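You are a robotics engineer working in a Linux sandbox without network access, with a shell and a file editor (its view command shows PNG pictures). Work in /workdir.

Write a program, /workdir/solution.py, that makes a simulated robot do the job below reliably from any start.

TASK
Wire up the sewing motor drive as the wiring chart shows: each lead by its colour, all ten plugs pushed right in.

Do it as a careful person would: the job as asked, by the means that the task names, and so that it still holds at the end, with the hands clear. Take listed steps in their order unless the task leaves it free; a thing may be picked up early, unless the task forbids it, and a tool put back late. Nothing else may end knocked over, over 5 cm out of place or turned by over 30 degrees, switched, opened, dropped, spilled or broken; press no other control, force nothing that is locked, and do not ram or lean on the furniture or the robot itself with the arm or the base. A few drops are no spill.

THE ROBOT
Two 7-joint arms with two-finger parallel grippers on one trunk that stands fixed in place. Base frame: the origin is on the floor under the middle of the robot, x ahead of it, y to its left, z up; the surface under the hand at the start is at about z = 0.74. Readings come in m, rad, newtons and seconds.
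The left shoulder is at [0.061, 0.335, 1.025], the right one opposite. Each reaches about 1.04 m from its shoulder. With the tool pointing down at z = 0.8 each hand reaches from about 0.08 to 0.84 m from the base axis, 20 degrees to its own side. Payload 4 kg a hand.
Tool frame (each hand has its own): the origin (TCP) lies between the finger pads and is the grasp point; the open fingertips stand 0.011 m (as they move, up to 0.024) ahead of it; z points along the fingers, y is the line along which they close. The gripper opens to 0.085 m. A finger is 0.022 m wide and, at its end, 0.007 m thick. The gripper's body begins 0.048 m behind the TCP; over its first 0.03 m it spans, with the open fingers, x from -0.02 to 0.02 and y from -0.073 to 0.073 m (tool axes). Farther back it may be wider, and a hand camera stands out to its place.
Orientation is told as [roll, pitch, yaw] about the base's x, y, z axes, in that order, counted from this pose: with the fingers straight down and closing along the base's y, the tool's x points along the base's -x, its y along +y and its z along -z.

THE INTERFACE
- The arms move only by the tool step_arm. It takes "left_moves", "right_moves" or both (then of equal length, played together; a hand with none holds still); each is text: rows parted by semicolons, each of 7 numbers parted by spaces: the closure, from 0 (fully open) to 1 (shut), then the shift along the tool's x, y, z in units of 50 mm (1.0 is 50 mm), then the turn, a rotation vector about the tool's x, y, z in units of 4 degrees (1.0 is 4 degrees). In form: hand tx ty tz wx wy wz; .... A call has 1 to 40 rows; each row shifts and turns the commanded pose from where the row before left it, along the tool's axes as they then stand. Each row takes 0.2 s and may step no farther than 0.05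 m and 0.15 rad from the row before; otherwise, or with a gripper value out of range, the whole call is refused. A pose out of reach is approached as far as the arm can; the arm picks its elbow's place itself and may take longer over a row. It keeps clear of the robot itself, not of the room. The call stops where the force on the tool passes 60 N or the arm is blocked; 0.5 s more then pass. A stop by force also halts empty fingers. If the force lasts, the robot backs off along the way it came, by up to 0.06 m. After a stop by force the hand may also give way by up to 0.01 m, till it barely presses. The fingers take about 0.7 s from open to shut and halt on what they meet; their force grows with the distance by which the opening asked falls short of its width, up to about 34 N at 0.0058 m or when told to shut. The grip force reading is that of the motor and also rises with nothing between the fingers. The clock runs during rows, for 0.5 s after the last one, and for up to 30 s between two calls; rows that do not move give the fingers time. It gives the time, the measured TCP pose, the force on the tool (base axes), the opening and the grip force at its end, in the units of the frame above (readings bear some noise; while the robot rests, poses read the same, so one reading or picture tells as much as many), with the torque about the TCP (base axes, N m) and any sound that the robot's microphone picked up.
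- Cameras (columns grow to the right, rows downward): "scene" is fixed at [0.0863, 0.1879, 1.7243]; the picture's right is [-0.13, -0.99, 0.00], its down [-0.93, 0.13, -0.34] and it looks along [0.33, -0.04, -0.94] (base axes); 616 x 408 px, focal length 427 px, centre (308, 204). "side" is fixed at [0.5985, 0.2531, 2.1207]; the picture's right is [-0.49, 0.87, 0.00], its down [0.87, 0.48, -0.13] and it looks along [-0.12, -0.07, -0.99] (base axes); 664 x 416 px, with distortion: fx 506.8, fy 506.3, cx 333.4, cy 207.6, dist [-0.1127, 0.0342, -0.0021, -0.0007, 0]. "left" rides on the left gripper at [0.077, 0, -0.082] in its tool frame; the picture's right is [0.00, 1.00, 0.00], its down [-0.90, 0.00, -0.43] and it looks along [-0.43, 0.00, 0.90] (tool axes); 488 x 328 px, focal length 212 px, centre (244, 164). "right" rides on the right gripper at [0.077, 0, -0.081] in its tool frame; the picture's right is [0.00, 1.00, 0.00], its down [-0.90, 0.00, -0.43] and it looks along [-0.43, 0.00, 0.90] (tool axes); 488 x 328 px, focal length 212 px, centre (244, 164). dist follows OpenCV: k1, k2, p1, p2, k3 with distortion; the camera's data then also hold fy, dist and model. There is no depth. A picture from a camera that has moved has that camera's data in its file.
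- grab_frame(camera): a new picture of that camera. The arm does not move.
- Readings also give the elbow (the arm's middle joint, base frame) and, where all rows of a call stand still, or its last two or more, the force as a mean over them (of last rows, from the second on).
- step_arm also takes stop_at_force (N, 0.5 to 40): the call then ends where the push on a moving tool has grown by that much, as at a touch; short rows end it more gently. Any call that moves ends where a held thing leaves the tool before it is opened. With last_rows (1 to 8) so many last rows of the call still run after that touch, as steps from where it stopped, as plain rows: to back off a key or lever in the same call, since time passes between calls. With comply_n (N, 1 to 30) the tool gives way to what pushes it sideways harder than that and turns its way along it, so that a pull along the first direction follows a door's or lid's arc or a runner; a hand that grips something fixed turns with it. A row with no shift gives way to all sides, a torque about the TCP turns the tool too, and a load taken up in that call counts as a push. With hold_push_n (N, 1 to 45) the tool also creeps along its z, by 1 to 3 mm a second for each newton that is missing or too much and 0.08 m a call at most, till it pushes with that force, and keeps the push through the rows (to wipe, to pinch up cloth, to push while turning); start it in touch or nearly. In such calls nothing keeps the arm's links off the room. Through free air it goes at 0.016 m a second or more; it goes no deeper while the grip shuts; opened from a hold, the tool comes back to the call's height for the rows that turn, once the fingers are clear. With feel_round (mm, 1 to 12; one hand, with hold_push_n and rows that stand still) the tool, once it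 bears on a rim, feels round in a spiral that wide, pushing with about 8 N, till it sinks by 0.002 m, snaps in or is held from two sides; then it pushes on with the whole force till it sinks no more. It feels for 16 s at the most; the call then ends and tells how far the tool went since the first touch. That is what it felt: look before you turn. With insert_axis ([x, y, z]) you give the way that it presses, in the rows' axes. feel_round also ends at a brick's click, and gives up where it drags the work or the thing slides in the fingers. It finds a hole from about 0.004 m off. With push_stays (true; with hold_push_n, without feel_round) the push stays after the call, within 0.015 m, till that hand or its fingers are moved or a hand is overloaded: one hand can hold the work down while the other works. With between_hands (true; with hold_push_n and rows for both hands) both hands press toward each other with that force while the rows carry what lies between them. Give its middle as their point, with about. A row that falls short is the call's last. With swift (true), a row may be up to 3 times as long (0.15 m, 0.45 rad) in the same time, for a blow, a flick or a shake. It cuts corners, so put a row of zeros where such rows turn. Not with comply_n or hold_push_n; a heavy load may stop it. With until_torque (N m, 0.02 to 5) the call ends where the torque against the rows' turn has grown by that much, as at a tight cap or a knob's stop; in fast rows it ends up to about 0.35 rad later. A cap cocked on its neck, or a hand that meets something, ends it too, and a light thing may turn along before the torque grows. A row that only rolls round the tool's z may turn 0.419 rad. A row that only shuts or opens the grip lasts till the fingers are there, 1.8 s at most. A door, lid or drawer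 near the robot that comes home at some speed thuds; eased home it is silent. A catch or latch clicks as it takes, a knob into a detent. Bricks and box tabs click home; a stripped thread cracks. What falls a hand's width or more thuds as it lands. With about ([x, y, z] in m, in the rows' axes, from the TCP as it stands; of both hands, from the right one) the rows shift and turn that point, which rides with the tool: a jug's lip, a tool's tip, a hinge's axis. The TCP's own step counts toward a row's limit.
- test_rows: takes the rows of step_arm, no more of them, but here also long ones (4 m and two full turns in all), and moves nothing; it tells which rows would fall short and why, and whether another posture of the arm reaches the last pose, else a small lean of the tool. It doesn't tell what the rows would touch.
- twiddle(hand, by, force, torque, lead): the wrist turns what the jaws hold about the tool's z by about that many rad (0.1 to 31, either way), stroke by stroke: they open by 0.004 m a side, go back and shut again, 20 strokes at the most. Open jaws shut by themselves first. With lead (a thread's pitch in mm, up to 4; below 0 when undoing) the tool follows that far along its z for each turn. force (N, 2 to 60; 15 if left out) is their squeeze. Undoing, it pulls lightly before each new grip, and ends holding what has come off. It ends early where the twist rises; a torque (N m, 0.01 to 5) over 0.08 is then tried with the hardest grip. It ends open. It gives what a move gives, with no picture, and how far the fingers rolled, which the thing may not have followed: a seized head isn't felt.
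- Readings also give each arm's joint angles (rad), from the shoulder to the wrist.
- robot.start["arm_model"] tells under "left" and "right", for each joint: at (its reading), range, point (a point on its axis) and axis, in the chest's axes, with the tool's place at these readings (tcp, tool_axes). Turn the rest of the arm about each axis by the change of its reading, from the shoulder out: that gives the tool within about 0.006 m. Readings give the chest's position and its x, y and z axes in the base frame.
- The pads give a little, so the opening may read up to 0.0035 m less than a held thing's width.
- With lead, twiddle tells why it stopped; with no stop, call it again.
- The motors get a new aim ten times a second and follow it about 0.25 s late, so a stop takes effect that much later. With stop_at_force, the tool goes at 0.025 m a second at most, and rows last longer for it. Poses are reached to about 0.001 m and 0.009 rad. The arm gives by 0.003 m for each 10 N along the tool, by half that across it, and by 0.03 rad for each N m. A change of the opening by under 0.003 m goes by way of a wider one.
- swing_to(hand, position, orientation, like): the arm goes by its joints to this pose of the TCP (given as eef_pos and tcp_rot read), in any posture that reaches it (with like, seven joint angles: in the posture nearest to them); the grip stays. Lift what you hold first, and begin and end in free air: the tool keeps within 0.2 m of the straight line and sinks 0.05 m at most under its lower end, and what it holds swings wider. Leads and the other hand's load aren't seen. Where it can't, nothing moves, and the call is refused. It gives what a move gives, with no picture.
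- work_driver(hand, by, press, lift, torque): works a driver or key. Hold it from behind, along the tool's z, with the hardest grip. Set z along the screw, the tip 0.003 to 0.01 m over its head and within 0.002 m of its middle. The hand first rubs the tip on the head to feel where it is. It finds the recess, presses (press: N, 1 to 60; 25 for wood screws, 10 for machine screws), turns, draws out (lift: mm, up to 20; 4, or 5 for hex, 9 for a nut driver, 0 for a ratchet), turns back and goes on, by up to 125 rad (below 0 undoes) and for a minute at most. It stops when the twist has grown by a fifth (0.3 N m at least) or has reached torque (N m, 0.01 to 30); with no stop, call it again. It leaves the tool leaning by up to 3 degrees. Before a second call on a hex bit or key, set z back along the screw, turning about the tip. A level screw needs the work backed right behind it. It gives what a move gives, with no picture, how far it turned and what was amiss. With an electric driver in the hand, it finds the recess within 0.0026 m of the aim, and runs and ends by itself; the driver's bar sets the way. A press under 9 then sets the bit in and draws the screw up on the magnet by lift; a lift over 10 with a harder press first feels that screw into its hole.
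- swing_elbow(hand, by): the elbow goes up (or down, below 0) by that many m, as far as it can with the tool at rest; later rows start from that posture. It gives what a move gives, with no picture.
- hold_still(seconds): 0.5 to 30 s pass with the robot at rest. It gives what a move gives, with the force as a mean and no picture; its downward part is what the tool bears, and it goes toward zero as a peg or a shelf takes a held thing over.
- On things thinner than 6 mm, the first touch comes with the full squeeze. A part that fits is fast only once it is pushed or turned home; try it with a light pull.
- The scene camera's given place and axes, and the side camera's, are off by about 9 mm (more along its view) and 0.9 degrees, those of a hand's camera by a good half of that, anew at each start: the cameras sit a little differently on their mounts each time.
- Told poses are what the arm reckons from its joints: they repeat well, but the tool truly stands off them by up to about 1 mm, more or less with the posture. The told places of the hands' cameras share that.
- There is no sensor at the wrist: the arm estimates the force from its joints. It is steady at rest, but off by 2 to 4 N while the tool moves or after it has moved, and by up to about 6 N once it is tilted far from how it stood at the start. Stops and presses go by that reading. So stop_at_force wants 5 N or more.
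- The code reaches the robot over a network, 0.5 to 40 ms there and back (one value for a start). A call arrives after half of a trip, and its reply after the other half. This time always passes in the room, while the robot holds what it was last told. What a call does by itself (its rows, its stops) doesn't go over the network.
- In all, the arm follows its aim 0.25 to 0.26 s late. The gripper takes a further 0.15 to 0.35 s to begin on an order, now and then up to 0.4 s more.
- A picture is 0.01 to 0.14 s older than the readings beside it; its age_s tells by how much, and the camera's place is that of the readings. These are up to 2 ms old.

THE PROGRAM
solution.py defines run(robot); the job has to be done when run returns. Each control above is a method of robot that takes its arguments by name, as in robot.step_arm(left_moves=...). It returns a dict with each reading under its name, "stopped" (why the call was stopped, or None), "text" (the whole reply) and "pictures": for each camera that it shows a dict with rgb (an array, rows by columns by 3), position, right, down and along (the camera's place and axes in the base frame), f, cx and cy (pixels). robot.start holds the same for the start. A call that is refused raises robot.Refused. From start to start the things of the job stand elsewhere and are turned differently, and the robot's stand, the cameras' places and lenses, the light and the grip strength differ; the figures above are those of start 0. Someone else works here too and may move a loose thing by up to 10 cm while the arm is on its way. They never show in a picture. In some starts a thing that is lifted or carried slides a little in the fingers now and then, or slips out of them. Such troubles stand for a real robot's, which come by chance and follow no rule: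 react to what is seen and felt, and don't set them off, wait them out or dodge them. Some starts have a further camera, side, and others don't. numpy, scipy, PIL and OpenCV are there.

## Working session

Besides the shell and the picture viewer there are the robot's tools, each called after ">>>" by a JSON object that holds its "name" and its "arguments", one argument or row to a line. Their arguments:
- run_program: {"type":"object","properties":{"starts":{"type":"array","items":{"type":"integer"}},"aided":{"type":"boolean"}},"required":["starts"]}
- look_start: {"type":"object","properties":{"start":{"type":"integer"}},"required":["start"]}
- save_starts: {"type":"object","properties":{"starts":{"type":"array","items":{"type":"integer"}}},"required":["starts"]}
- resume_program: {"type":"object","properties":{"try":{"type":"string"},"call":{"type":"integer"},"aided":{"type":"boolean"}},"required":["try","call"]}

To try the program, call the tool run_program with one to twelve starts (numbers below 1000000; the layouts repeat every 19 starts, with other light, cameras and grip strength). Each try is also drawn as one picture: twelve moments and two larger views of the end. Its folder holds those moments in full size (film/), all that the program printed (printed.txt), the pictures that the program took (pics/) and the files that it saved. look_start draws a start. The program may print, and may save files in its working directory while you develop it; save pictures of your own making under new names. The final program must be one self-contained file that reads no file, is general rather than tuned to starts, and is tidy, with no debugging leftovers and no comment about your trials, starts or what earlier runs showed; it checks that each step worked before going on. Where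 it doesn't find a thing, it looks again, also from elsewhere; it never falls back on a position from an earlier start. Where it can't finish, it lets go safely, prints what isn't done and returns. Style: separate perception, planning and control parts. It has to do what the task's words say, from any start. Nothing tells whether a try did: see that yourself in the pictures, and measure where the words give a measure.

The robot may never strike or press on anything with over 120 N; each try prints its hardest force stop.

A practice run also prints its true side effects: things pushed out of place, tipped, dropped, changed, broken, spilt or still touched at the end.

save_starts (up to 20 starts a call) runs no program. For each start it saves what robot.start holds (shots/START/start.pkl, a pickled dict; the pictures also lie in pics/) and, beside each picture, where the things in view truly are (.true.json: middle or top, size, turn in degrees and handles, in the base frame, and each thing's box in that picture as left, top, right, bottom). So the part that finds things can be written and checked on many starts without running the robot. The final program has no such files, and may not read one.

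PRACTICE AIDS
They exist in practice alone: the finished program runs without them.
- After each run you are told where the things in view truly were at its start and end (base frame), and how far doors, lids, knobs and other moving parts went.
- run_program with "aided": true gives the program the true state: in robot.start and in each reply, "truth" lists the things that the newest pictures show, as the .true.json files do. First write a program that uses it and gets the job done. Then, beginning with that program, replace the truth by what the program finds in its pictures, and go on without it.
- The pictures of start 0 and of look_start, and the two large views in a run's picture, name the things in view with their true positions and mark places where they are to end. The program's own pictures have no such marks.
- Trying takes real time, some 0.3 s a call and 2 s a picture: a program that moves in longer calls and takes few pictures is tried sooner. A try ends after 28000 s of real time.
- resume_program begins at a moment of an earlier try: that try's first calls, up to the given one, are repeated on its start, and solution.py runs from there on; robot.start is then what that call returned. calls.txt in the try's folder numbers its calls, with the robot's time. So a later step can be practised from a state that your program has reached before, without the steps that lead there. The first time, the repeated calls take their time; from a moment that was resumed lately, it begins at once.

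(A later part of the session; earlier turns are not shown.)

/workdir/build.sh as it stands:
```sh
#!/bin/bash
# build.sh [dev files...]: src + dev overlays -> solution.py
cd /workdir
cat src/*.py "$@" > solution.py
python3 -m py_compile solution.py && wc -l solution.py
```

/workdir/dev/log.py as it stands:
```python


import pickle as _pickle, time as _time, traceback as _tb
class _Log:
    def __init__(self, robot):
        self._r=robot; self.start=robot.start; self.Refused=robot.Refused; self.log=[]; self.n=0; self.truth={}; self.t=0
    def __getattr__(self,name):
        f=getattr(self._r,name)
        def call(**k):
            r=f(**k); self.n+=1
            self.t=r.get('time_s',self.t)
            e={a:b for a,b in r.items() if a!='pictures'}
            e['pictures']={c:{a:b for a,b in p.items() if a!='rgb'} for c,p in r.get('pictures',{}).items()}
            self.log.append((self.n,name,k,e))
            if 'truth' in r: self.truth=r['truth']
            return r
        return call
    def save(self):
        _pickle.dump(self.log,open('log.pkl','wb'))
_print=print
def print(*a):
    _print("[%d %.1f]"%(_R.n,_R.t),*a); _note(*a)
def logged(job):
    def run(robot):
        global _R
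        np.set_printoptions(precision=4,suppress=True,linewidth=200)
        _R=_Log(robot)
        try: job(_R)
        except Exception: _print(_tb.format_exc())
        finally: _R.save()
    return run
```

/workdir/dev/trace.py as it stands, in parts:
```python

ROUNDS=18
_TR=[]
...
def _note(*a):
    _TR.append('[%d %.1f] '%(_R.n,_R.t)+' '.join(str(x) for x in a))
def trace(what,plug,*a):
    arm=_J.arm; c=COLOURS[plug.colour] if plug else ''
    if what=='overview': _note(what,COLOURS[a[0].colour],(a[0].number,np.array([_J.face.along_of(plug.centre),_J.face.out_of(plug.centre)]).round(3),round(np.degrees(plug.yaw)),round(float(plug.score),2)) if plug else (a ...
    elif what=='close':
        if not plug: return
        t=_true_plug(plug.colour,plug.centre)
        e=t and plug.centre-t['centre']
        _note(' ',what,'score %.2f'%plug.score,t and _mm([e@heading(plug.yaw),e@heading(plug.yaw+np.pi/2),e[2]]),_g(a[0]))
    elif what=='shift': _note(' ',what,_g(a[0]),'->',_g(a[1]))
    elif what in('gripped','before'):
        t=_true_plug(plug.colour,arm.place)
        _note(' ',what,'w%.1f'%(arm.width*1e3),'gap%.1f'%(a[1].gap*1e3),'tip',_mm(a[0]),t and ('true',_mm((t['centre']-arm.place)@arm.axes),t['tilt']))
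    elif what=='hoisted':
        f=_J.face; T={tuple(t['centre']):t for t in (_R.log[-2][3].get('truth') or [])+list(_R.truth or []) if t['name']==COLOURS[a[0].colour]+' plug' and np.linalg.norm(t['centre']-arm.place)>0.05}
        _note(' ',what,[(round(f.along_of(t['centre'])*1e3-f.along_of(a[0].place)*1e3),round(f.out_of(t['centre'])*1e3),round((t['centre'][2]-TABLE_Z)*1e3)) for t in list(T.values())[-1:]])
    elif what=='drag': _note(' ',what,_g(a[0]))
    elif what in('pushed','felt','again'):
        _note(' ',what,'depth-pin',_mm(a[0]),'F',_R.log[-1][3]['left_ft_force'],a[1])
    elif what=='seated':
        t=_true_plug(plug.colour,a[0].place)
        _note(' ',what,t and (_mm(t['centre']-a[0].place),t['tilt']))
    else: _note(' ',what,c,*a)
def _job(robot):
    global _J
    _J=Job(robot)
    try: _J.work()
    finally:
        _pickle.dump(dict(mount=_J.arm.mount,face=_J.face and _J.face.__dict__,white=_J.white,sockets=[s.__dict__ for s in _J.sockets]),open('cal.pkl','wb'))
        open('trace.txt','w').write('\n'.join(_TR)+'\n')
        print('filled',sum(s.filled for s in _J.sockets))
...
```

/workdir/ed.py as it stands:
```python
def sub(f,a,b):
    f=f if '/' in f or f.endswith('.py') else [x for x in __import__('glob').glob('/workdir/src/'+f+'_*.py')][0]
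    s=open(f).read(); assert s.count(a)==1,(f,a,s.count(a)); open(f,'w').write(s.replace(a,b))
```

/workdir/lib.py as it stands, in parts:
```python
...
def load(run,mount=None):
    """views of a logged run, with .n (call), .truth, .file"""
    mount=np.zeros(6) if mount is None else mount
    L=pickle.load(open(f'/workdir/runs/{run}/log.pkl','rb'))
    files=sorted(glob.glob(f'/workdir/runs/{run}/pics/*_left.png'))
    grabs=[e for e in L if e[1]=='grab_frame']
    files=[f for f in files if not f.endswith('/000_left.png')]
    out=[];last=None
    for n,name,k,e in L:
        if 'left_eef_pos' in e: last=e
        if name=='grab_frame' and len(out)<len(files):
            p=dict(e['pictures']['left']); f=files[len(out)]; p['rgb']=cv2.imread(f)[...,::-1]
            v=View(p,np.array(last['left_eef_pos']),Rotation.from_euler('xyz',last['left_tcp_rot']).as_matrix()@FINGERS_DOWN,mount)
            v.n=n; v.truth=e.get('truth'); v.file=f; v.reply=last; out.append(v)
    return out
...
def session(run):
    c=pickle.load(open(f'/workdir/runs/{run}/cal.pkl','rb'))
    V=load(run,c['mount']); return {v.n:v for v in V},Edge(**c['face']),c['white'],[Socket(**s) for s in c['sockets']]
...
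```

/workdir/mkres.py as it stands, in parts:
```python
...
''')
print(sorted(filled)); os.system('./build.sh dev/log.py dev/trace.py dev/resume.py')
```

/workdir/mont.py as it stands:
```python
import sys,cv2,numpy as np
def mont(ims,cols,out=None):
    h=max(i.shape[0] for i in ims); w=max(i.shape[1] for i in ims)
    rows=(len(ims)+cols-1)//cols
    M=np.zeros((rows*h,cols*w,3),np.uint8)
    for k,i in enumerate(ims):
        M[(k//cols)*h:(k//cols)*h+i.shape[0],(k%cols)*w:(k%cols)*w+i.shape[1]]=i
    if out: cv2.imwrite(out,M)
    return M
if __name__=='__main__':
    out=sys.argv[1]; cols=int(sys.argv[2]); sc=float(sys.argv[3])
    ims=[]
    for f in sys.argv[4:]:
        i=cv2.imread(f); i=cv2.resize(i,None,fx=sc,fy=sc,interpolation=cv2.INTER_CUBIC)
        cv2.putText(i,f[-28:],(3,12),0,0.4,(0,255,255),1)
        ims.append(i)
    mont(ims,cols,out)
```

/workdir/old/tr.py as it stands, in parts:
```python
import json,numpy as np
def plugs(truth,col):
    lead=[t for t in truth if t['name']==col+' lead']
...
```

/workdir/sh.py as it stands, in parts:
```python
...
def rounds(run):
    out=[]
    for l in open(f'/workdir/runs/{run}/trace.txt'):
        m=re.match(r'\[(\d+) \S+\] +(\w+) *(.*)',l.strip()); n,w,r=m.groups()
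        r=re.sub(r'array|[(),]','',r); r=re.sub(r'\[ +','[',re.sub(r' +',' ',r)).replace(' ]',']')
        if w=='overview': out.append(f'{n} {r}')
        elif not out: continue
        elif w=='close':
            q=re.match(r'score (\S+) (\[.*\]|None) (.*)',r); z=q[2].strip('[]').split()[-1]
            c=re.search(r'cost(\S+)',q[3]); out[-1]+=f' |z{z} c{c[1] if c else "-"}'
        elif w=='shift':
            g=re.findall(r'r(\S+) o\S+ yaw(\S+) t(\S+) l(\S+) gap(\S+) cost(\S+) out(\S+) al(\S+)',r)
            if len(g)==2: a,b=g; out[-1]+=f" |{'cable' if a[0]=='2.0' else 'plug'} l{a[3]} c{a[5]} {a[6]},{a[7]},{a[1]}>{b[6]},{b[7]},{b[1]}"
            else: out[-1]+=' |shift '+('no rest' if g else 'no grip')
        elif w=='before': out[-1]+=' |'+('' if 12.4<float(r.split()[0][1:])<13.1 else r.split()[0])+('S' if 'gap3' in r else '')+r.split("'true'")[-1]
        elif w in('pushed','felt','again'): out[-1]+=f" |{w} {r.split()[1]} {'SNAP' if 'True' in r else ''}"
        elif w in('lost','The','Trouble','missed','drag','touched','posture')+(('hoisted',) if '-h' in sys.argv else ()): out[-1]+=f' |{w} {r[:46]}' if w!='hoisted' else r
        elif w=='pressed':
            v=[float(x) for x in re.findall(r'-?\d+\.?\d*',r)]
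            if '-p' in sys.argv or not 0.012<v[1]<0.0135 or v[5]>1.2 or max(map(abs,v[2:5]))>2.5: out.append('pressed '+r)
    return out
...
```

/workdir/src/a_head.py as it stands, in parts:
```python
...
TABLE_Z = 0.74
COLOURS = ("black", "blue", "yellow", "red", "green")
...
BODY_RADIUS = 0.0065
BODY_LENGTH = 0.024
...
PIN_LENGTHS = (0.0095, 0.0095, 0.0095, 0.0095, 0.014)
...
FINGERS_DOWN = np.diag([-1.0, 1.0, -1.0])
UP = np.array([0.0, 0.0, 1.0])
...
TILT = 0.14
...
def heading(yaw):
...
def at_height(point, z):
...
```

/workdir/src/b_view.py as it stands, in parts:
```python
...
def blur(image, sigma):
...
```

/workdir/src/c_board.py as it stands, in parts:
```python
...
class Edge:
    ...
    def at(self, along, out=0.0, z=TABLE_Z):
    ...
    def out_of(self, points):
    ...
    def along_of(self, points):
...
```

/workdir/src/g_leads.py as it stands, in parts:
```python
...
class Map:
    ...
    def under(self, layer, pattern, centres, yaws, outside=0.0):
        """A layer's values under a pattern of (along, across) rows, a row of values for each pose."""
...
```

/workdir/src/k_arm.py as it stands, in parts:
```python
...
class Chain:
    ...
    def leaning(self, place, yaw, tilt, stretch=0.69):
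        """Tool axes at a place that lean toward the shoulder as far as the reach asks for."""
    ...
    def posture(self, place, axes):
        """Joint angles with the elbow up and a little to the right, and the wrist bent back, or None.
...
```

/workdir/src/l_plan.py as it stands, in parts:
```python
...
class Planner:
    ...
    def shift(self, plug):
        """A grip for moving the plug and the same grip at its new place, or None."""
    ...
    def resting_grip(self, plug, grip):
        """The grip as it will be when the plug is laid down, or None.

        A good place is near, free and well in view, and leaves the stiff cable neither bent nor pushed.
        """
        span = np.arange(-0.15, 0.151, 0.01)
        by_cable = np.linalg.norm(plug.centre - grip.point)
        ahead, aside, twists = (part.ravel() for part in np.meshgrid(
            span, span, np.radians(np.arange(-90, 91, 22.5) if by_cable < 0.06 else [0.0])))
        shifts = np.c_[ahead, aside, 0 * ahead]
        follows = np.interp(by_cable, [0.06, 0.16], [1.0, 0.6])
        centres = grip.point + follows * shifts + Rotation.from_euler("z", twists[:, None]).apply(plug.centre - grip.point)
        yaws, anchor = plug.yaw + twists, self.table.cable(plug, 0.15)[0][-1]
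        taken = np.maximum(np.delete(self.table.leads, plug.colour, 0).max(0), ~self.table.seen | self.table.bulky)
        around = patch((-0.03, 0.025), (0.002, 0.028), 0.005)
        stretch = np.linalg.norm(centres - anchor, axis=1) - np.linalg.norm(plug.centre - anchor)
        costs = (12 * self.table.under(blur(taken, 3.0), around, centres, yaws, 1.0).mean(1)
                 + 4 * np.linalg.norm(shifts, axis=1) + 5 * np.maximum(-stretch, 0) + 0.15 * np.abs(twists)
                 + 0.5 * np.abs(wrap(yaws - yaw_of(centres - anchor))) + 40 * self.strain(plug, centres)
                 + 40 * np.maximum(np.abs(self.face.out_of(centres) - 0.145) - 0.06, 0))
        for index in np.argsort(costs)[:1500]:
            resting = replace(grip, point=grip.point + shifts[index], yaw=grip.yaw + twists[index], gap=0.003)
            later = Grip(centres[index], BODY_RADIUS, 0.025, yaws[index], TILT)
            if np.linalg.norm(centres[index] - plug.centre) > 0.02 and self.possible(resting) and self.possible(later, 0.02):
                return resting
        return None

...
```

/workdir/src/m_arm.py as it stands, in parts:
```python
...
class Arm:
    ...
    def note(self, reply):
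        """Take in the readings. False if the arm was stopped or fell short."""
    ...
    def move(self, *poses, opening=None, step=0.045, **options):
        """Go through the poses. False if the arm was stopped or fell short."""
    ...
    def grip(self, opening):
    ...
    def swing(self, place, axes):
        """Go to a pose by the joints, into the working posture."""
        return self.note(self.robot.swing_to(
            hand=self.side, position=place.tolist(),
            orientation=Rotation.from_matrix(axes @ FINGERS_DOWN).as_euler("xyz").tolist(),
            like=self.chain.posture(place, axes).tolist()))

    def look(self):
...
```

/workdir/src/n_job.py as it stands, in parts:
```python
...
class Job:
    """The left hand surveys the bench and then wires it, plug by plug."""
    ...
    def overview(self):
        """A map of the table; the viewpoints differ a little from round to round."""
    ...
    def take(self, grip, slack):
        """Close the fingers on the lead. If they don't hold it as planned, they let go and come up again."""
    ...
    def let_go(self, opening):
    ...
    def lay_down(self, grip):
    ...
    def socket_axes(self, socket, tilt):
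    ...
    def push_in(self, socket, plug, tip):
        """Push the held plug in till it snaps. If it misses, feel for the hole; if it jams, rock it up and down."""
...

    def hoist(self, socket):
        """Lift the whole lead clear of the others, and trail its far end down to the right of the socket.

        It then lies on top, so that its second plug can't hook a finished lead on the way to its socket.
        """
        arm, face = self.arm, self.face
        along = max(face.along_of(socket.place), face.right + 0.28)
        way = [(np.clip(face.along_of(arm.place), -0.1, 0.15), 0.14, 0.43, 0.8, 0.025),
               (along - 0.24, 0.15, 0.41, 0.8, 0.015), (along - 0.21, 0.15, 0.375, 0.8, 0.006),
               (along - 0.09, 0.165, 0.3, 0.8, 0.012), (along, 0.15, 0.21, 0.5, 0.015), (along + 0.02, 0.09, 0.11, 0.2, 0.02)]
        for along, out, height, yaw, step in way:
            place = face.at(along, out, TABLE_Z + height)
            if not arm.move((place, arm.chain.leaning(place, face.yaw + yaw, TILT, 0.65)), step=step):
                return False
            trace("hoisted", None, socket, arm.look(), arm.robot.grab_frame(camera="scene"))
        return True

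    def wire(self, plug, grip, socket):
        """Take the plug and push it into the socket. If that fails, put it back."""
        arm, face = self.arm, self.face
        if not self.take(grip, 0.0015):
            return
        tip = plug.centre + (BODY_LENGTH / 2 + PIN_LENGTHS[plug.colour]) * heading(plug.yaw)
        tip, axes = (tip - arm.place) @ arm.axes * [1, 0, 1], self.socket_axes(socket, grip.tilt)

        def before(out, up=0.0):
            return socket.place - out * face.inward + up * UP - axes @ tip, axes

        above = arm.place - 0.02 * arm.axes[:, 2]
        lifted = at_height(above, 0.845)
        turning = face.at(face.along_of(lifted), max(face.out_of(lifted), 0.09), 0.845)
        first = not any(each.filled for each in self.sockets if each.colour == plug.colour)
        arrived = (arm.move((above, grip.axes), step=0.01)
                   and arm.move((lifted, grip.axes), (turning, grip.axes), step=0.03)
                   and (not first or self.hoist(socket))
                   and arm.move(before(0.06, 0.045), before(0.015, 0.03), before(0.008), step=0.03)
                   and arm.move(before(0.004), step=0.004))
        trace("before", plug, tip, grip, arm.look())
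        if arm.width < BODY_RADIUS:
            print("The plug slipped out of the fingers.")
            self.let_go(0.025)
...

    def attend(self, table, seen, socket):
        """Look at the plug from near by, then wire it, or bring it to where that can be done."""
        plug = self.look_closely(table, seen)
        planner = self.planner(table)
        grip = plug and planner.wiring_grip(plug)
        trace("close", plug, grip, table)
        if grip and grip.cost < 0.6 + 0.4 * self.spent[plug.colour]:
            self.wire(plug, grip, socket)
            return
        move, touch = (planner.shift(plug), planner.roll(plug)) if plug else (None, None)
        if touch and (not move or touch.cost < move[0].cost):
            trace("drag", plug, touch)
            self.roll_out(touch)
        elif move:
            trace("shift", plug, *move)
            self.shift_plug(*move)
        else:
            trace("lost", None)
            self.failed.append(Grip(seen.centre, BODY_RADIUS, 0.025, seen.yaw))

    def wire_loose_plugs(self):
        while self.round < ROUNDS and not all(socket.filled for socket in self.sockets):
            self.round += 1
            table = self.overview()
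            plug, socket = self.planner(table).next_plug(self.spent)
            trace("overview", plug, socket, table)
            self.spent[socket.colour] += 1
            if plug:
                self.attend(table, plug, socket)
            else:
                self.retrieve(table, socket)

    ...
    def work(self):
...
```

View /workdir/view/a.png

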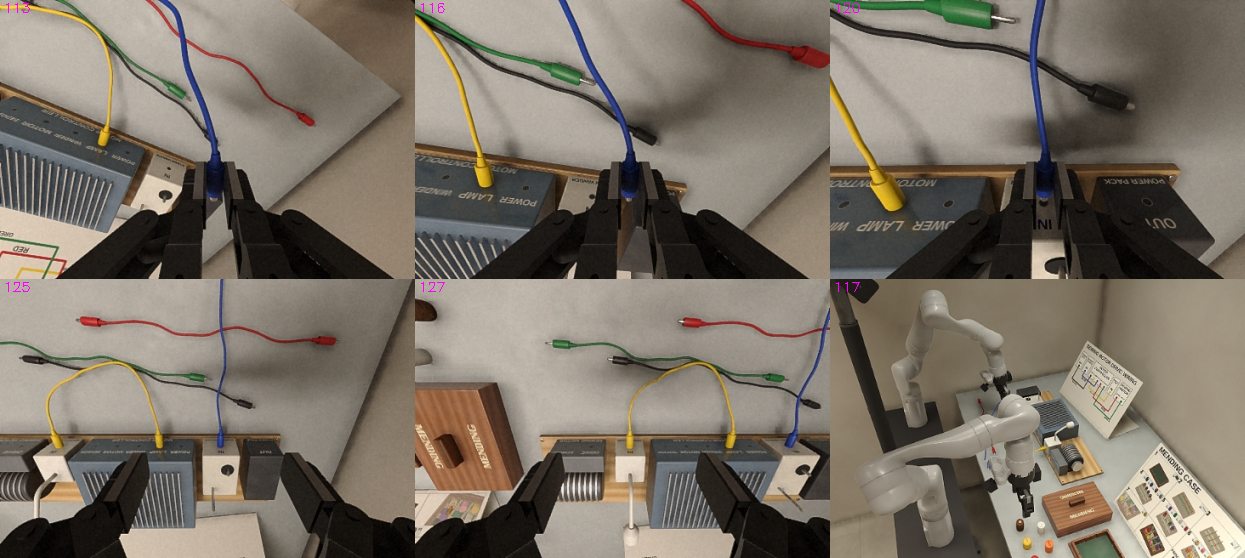

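```bash
cd /workdir && sed -i "s/if name=='grab_frame' and len(out)<len(files):/if name=='grab_frame' and k['camera']=='left' and len(out)<len(files):/" lib.py && python3 t12.py
```

```text
(None, Socket(number=5, place=array([0.5546, 0.0602, 0.7817]), colour=1, filled=False))
(Grip(point=array([0.3176, 0.208 , 0.7465]), radius=0.002, opening=0.015, yaw=np.float64(0.0), tilt=0.0, lean=0.0, gap=-0.0005, cost=np.float64(0.00853971010461807)), Grip(point=array([0.4181, 0.1008, 0.7465]), radius=0.002, opening=0.015, yaw=np.float64(1.241441005594825), tilt=0.0, lean=0.0, gap=0.003, cost=np.float64(0.00853971010461807))) 0.01515960693359375
```

```bash
cd /workdir && python3 - <<'E'
from ed import sub
sub('n','''        along = max(face.along_of(socket.place), face.right + 0.28)
''','''        along = max(face.along_of(socket.place), face.right + 0.3)
''')
sub('n','''               (along - 0.24, 0.15, 0.41, 0.8, 0.015), (along - 0.21, 0.15, 0.375, 0.8, 0.006),
               (along - 0.09, 0.165, 0.3, 0.8, 0.012), (along, 0.15, 0.21, 0.5, 0.015), (along + 0.02, 0.09, 0.11, 0.2, 0.02)]''',
'''               (along - 0.23, 0.145, 0.41, 0.8, 0.01), (along - 0.2, 0.145, 0.375, 0.8, 0.005),
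               (along - 0.08, 0.16, 0.3, 1.0, 0.012), (along + 0.02, 0.155, 0.21, 1.25, 0.015),
               (along + 0.07, 0.13, 0.075, 1.25, 0.015), (face.along_of(socket.place), 0.1, 0.075, 0.0, 0.01)]''')
sub('n','''and arm.move(before(0.06, 0.045), before(0.015, 0.03)''','''and arm.move(before(0.06, 0.02 if first else 0.045), before(0.015, 0.03)''')
E
python3 mkres.py 016_start12 123 6
```

```text
1321 solution.py
[2, 4, 8]
```

>>> {"name": "resume_program", "arguments": {
  "try": "016_start12",
  "call": 123,
  "aided": true
}}

```text
start 12: the program ran to its end; ended at 315 s after 113 calls; force stops 0; side effects: none; picture: runs/017_start12/film.png
truly, at the start (base frame, m): black lead middle [0.452, 0.07, 0.744]; black plug middle [0.463, 0.255, 0.746], turned -177.0 degrees; black plug middle [0.402, -0.107, 0.747], turned -10.0 degrees; yellow lead middle [0.462, -0.098, 0.743]; yellow plug middle [0.408, 0.081, 0.747], turned -173.0 degrees; yellow plug middle [0.506, -0.279, 0.746], turned 3.0 degrees; blue lead middle [0.501, 0.048, 0.742]; blue plug middle [0.506, 0.234, 0.746], turned -177.0 degrees; blue plug middle [0.495, -0.139, 0.746], turned -175.0 degrees; red lead middle [0.361, 0.195, 0.742]; red plug middle [0.374, 0.381, 0.746], turned -179.0 degrees; red plug middle [0.348, 0.009, 0.746], turned -178.0 degrees; green lead middle [0.407, -0.014, 0.742]; green plug middle [0.434, 0.173, 0.746], turned 176.0 degrees; green plug middle [0.381, -0.201, 0.746], turned 179.0 degrees
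truly, at the end (base frame, m): black lead middle [0.418, 0.239, 0.759]; black plug middle [0.542, 0.293, 0.782], turned -76.0 degrees; black plug middle [0.406, 0.081, 0.747], turned -159.0 degrees; yellow lead middle [0.453, 0.008, 0.762]; yellow plug middle [0.542, 0.1, 0.781], turned 105.0 degrees; yellow plug middle [0.542, -0.087, 0.782], turned 95.0 degrees; blue lead middle [0.449, 0.14, 0.762]; blue plug middle [0.542, 0.06, 0.782], turned -88.0 degrees; blue plug middle [0.542, 0.213, 0.782], turned -87.0 degrees; red lead middle [0.36, 0.194, 0.742]; red plug middle [0.375, 0.38, 0.747], turned -175.0 degrees; red plug middle [0.352, 0.007, 0.747], turned -160.0 degrees; green lead middle [0.41, -0.012, 0.742]; green plug middle [0.436, 0.175, 0.747], turned -153.0 degrees; green plug middle [0.379, -0.199, 0.747], turned -179.0 degrees; red button tube middle [0.332, -0.55, 0.762], turned -90.0 degrees
```

```bash
cd /workdir && python3 sh.py 017_start12 -h; python3 t10.py '017*'; python3 pics.py 017_start12 3 0.85 4 5 16 18 34 36
```

```text
017_start12
  4 blue 5 'unseen' |cable l0 c0.07 0.245,0.159,0>0.140,0.046,71
  19 blue 5 [-0.068 0.227] -97 0.98 |z-0.5 c0.79 |missed 24.8 mm wide 9.3 mm off.
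  30 blue 5 [-0.068 0.227] -95 0.98 |z-0.5 c1.51 | [-3.3 -0.4 19.5] 89 |pushed -0.5 SNAP
  48 black 1 [0.21 0.071] 69 0.98 |z-0.5 c0.07[-217 187 96][-352 190 73][-268 181 27][-203 212 15][-253 158 7][-253 158 7][-253 158 7] | [-2.7 0.1 19.9] 93 |pushed -0.1 SNAP
  87 black 3 [-0.011 0.158] -68 0.94 |z-0.5 c4.99 |cable l0 c0.56 0.170,0.023,-72>0.130,-0.007,-27
  102 black 3 [-0.043 0.129] -74 0.92 |z-0.5 c4.13 |cable l0 c1.82 0.117,0.190,-117>0.107,0.260,-117
```

View /workdir/view/a.png

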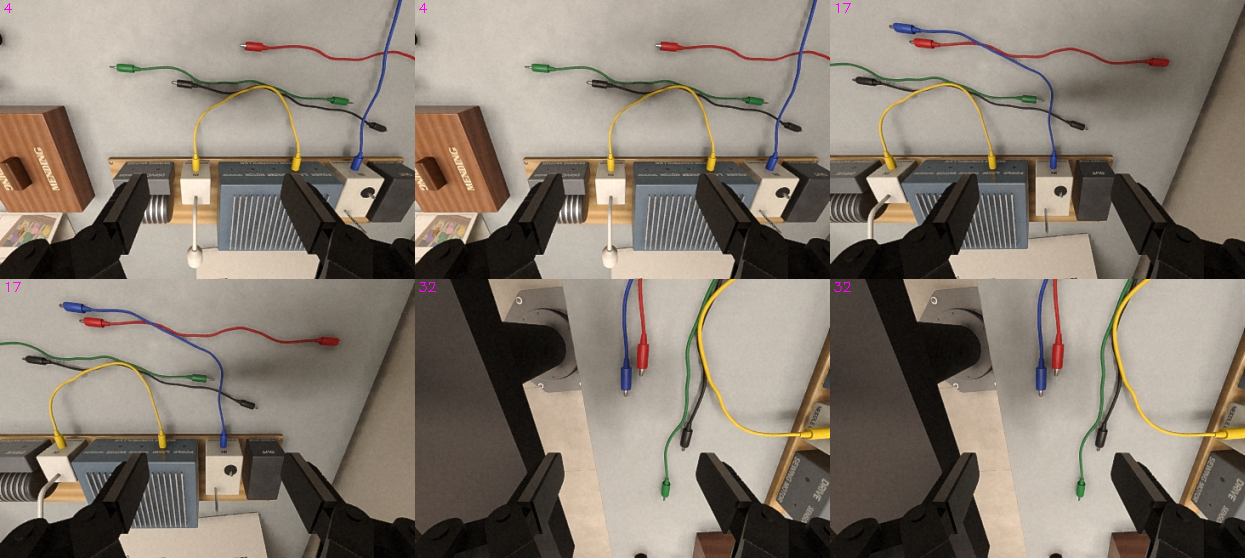

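```bash
cd /workdir && python3 pics.py 017_start12 3 0.85 85 87 89 100 104 113; cp view/a.png view/b.png;  python3 pics.py 017_start12 3 0.85 4 5 17 19 21 32
```

```text
(no output)
```

View /workdir/view/b.png

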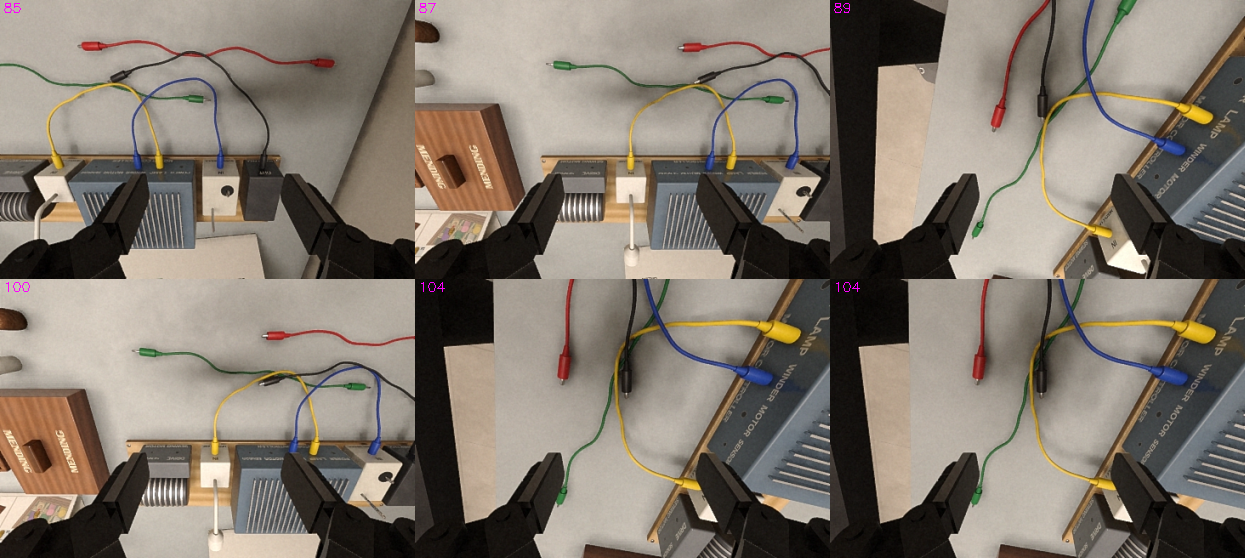

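```bash
cd /workdir && python3 - <<'E'
from lib import *
V=session('017_start12')[0]
a=V[89].rgb[60:190,190:340]; b=V[104].rgb[20:150,180:330]
cv2.imwrite('view/a.png',cv2.resize(np.hstack([a,b])[...,::-1],None,fx=3,fy=3,interpolation=cv2.INTER_CUBIC))
E
```

```text
[ WARN:0@0.362] global loadsave.cpp:1063 imwrite_ Unsupported depth image for selected encoder is fallbacked to CV_8U.
```

View /workdir/view/a.png

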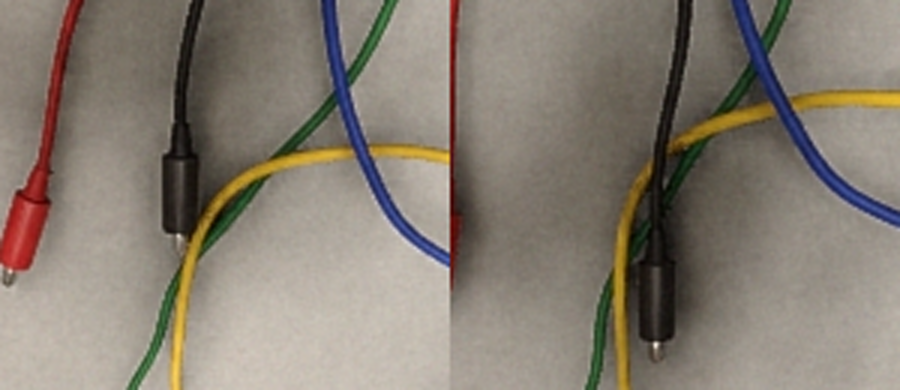

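```bash
cd /workdir && python3 - <<'E'
from ed import sub
s=open('src/n_job.py').read()
a=s.index('    def hoist(self, socket):'); b=s.index('    def attend(self')
s=s[:a]+'''    def hoist(self, socket):
        """Lift the whole lead clear of the others, and trail its far end down to the right of the socket.

        It then lies on top, so that its second plug can't hook a finished lead on the way to its socket.
        """
        arm, face = self.arm, self.face
        own = face.along_of(socket.place)
        along = max(own, face.right + 0.3)
        way = [(np.clip(face.along_of(arm.place), -0.1, 0.15), 0.14, 0.43, 0.8, 0.02),
               (along - 0.26, 0.15, 0.41, 0.8, 0.01), (along - 0.235, 0.155, 0.375, 0.8, 0.005),
               (along - 0.12, 0.185, 0.3, 1.0, 0.012), (along + 0.02, 0.19, 0.21, 1.25, 0.015),
               (along + 0.07, 0.17, 0.085, 1.25, 0.015), (own, 0.1, 0.08, 0.0, 0.01)]
        for along, out, height, yaw, step in way:
            place = face.at(along, out, TABLE_Z + height)
            if arm.width > BODY_RADIUS:
                arm.move((place, arm.chain.leaning(place, face.yaw + yaw, TILT, 0.65)), step=step)
                trace("hoisted", None, socket)

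    def wire(self, plug, grip, socket):
        """Take the plug and push it into the socket. If that fails, put it back."""
        arm, face = self.arm, self.face
        if not self.take(grip, 0.0015):
            return
        tip = plug.centre + (BODY_LENGTH / 2 + PIN_LENGTHS[plug.colour]) * heading(plug.yaw)
        tip, axes = (tip - arm.place) @ arm.axes * [1, 0, 1], self.socket_axes(socket, grip.tilt)

        def before(out, up=0.0):
            return socket.place - out * face.inward + up * UP - axes @ tip, axes

        above = arm.place - 0.02 * arm.axes[:, 2]
        onward = above + 0.1 * (socket.place - above)
        onward = face.at(face.along_of(onward), max(face.out_of(onward), 0.09), 0.845)
        lifted = (arm.move((above, grip.axes), step=0.01)
                  and arm.move((at_height(above, 0.825), grip.axes), (onward, grip.axes), step=0.025))
        if lifted and not any(each.filled for each in self.sockets if each.colour == plug.colour):
            self.hoist(socket)
        arrived = (lifted and arm.width > BODY_RADIUS
                   and arm.move(before(0.06, 0.035), before(0.015, 0.03), before(0.008), step=0.025)
                   and arm.move(before(0.004), step=0.004))
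        trace("before", plug, tip, grip, arm.look())
        if arm.width < BODY_RADIUS:
            print("The plug slipped out of the fingers.")
            self.let_go(0.025)
        elif arrived and self.push_in(socket, plug, tip):
            socket.filled, self.spent[plug.colour] = True, 0
            self.let_go(0.025)
        else:
            arm.shift(-0.03 * face.inward, step=0.01)
            arm.move((at_height(arm.place, 0.845), arm.axes), (onward, grip.axes), step=0.025)
            self.failed.append(grip)
            self.lay_down(replace(grip, gap=0.003))

'''+s[b:]
open('src/n_job.py','w').write(s)
sub('l','''        centres = grip.point + follows * shifts + Rotation.from_euler("z", twists[:, None]).apply(plug.centre - grip.point)
''','''        sprung = plug.centre + follows * shifts
        centres = grip.point + follows * shifts + Rotation.from_euler("z", twists[:, None]).apply(plug.centre - grip.point)
''')
sub('l','''        taken = np.maximum(np.delete(self.table.leads, plug.colour, 0).max(0), ~self.table.seen | self.table.bulky)
''','''        taken = np.maximum(np.delete(self.table.leads, plug.colour, 0).max(0), ~self.table.seen | self.table.bulky)
        taken = blur(taken + self.table.leads[self.finished].max(0, initial=0), 4.0)
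''')
sub('l','''        costs = (12 * self.table.under(blur(taken, 3.0), around, centres, yaws, 1.0).mean(1)
''','''        costs = (8 * self.table.under(taken, around, centres, yaws, 1.0).mean(1)
                 + 5 * self.table.under(taken, around, sprung, np.full_like(yaws, plug.yaw), 1.0).mean(1)
''')
sub('l','''np.abs(self.face.out_of(centres) - 0.145) - 0.06, 0))''','''np.abs(self.face.out_of(centres) - 0.155) - 0.07, 0))''')
sub('l','''        A good place is near, free and well in view, and leaves the stiff cable neither bent nor pushed.
''','''        A good place is near, well in view and free, even if the plug springs back from a twist,
        and it leaves the stiff cable neither bent nor pushed.
''')
sub('m','''        """Go to a pose by the joints, into the working posture."""
        return self.note(self.robot.swing_to(
            hand=self.side, position=place.tolist(),
            orientation=Rotation.from_matrix(axes @ FINGERS_DOWN).as_euler("xyz").tolist(),
            like=self.chain.posture(place, axes).tolist()))
''','''        """Go to a pose by the joints, into the working posture. False if the arm can't."""
        angles, orientation = self.chain.posture(place, axes), Rotation.from_matrix(axes @ FINGERS_DOWN).as_euler("xyz")
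        try:
            return angles is not None and self.note(self.robot.swing_to(
                hand=self.side, position=place.tolist(), orientation=orientation.tolist(), like=angles.tolist()))
        except self.robot.Refused:
            return False
''')
sub('n','''        self.overview()
''','''
    def withdraw(self):
        """Open the hand and take it clear of the work."""
        self.let_go(max(self.arm.opening, 0.025))
        self.arm.move((at_height(self.arm.place, max(self.arm.place[2], 0.98)), self.arm.axes))
''') if False else None
s=open('src/n_job.py').read()
assert s.endswith('        self.overview()\n')
s=s[:-len('        self.overview()\n')]+'''
    def withdraw(self):
        """Open the hand and take it clear of the work."""
        arm = self.arm
        arm.grip(max(arm.opening, 0.025))
        arm.move((at_height(arm.place, max(arm.place[2], 0.98)), arm.axes))
'''
open('src/n_job.py','w').write(s)
open('src/z_run.py','w').write('''

def run(robot):
    job = Job(robot)
    try:
        job.work()
    except (Trouble, robot.Refused) as trouble:
        print(f"Not done: {trouble}.")
    job.withdraw()
    for socket in job.sockets:
        if not socket.filled:
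            print(f"Not done: socket {socket.number} from the left lacks its {COLOURS[socket.colour]} plug.")
''')
s=open('dev/trace.py').read()
a=s.index("    elif what=='hoisted':"); b=s.index("    elif what=='drag'")
s=s[:a]+"    elif what=='hoisted':\n        if 'out of reach' in arm.text or 'stopped' in arm.text: _note('  hoisted','SHORT',arm.place.round(3))\n"+s[b:]
s=s.replace("    try: _J.work()\n","    try: _J.work(); _J.withdraw(); _J.overview()\n").replace('ROUNDS=18','ROUNDS=24')
open('dev/trace.py','w').write(s)
sub('sh.py',"+(('hoisted',) if '-h' in sys.argv else ()): out[-1]+=f' |{w} {r[:46]}' if w!='hoisted' else r","+('hoisted',): out[-1]+=f' |{w} {r[:46]}'")
E
./build.sh dev/log.py dev/trace.py
```

```text
1325 solution.py
```

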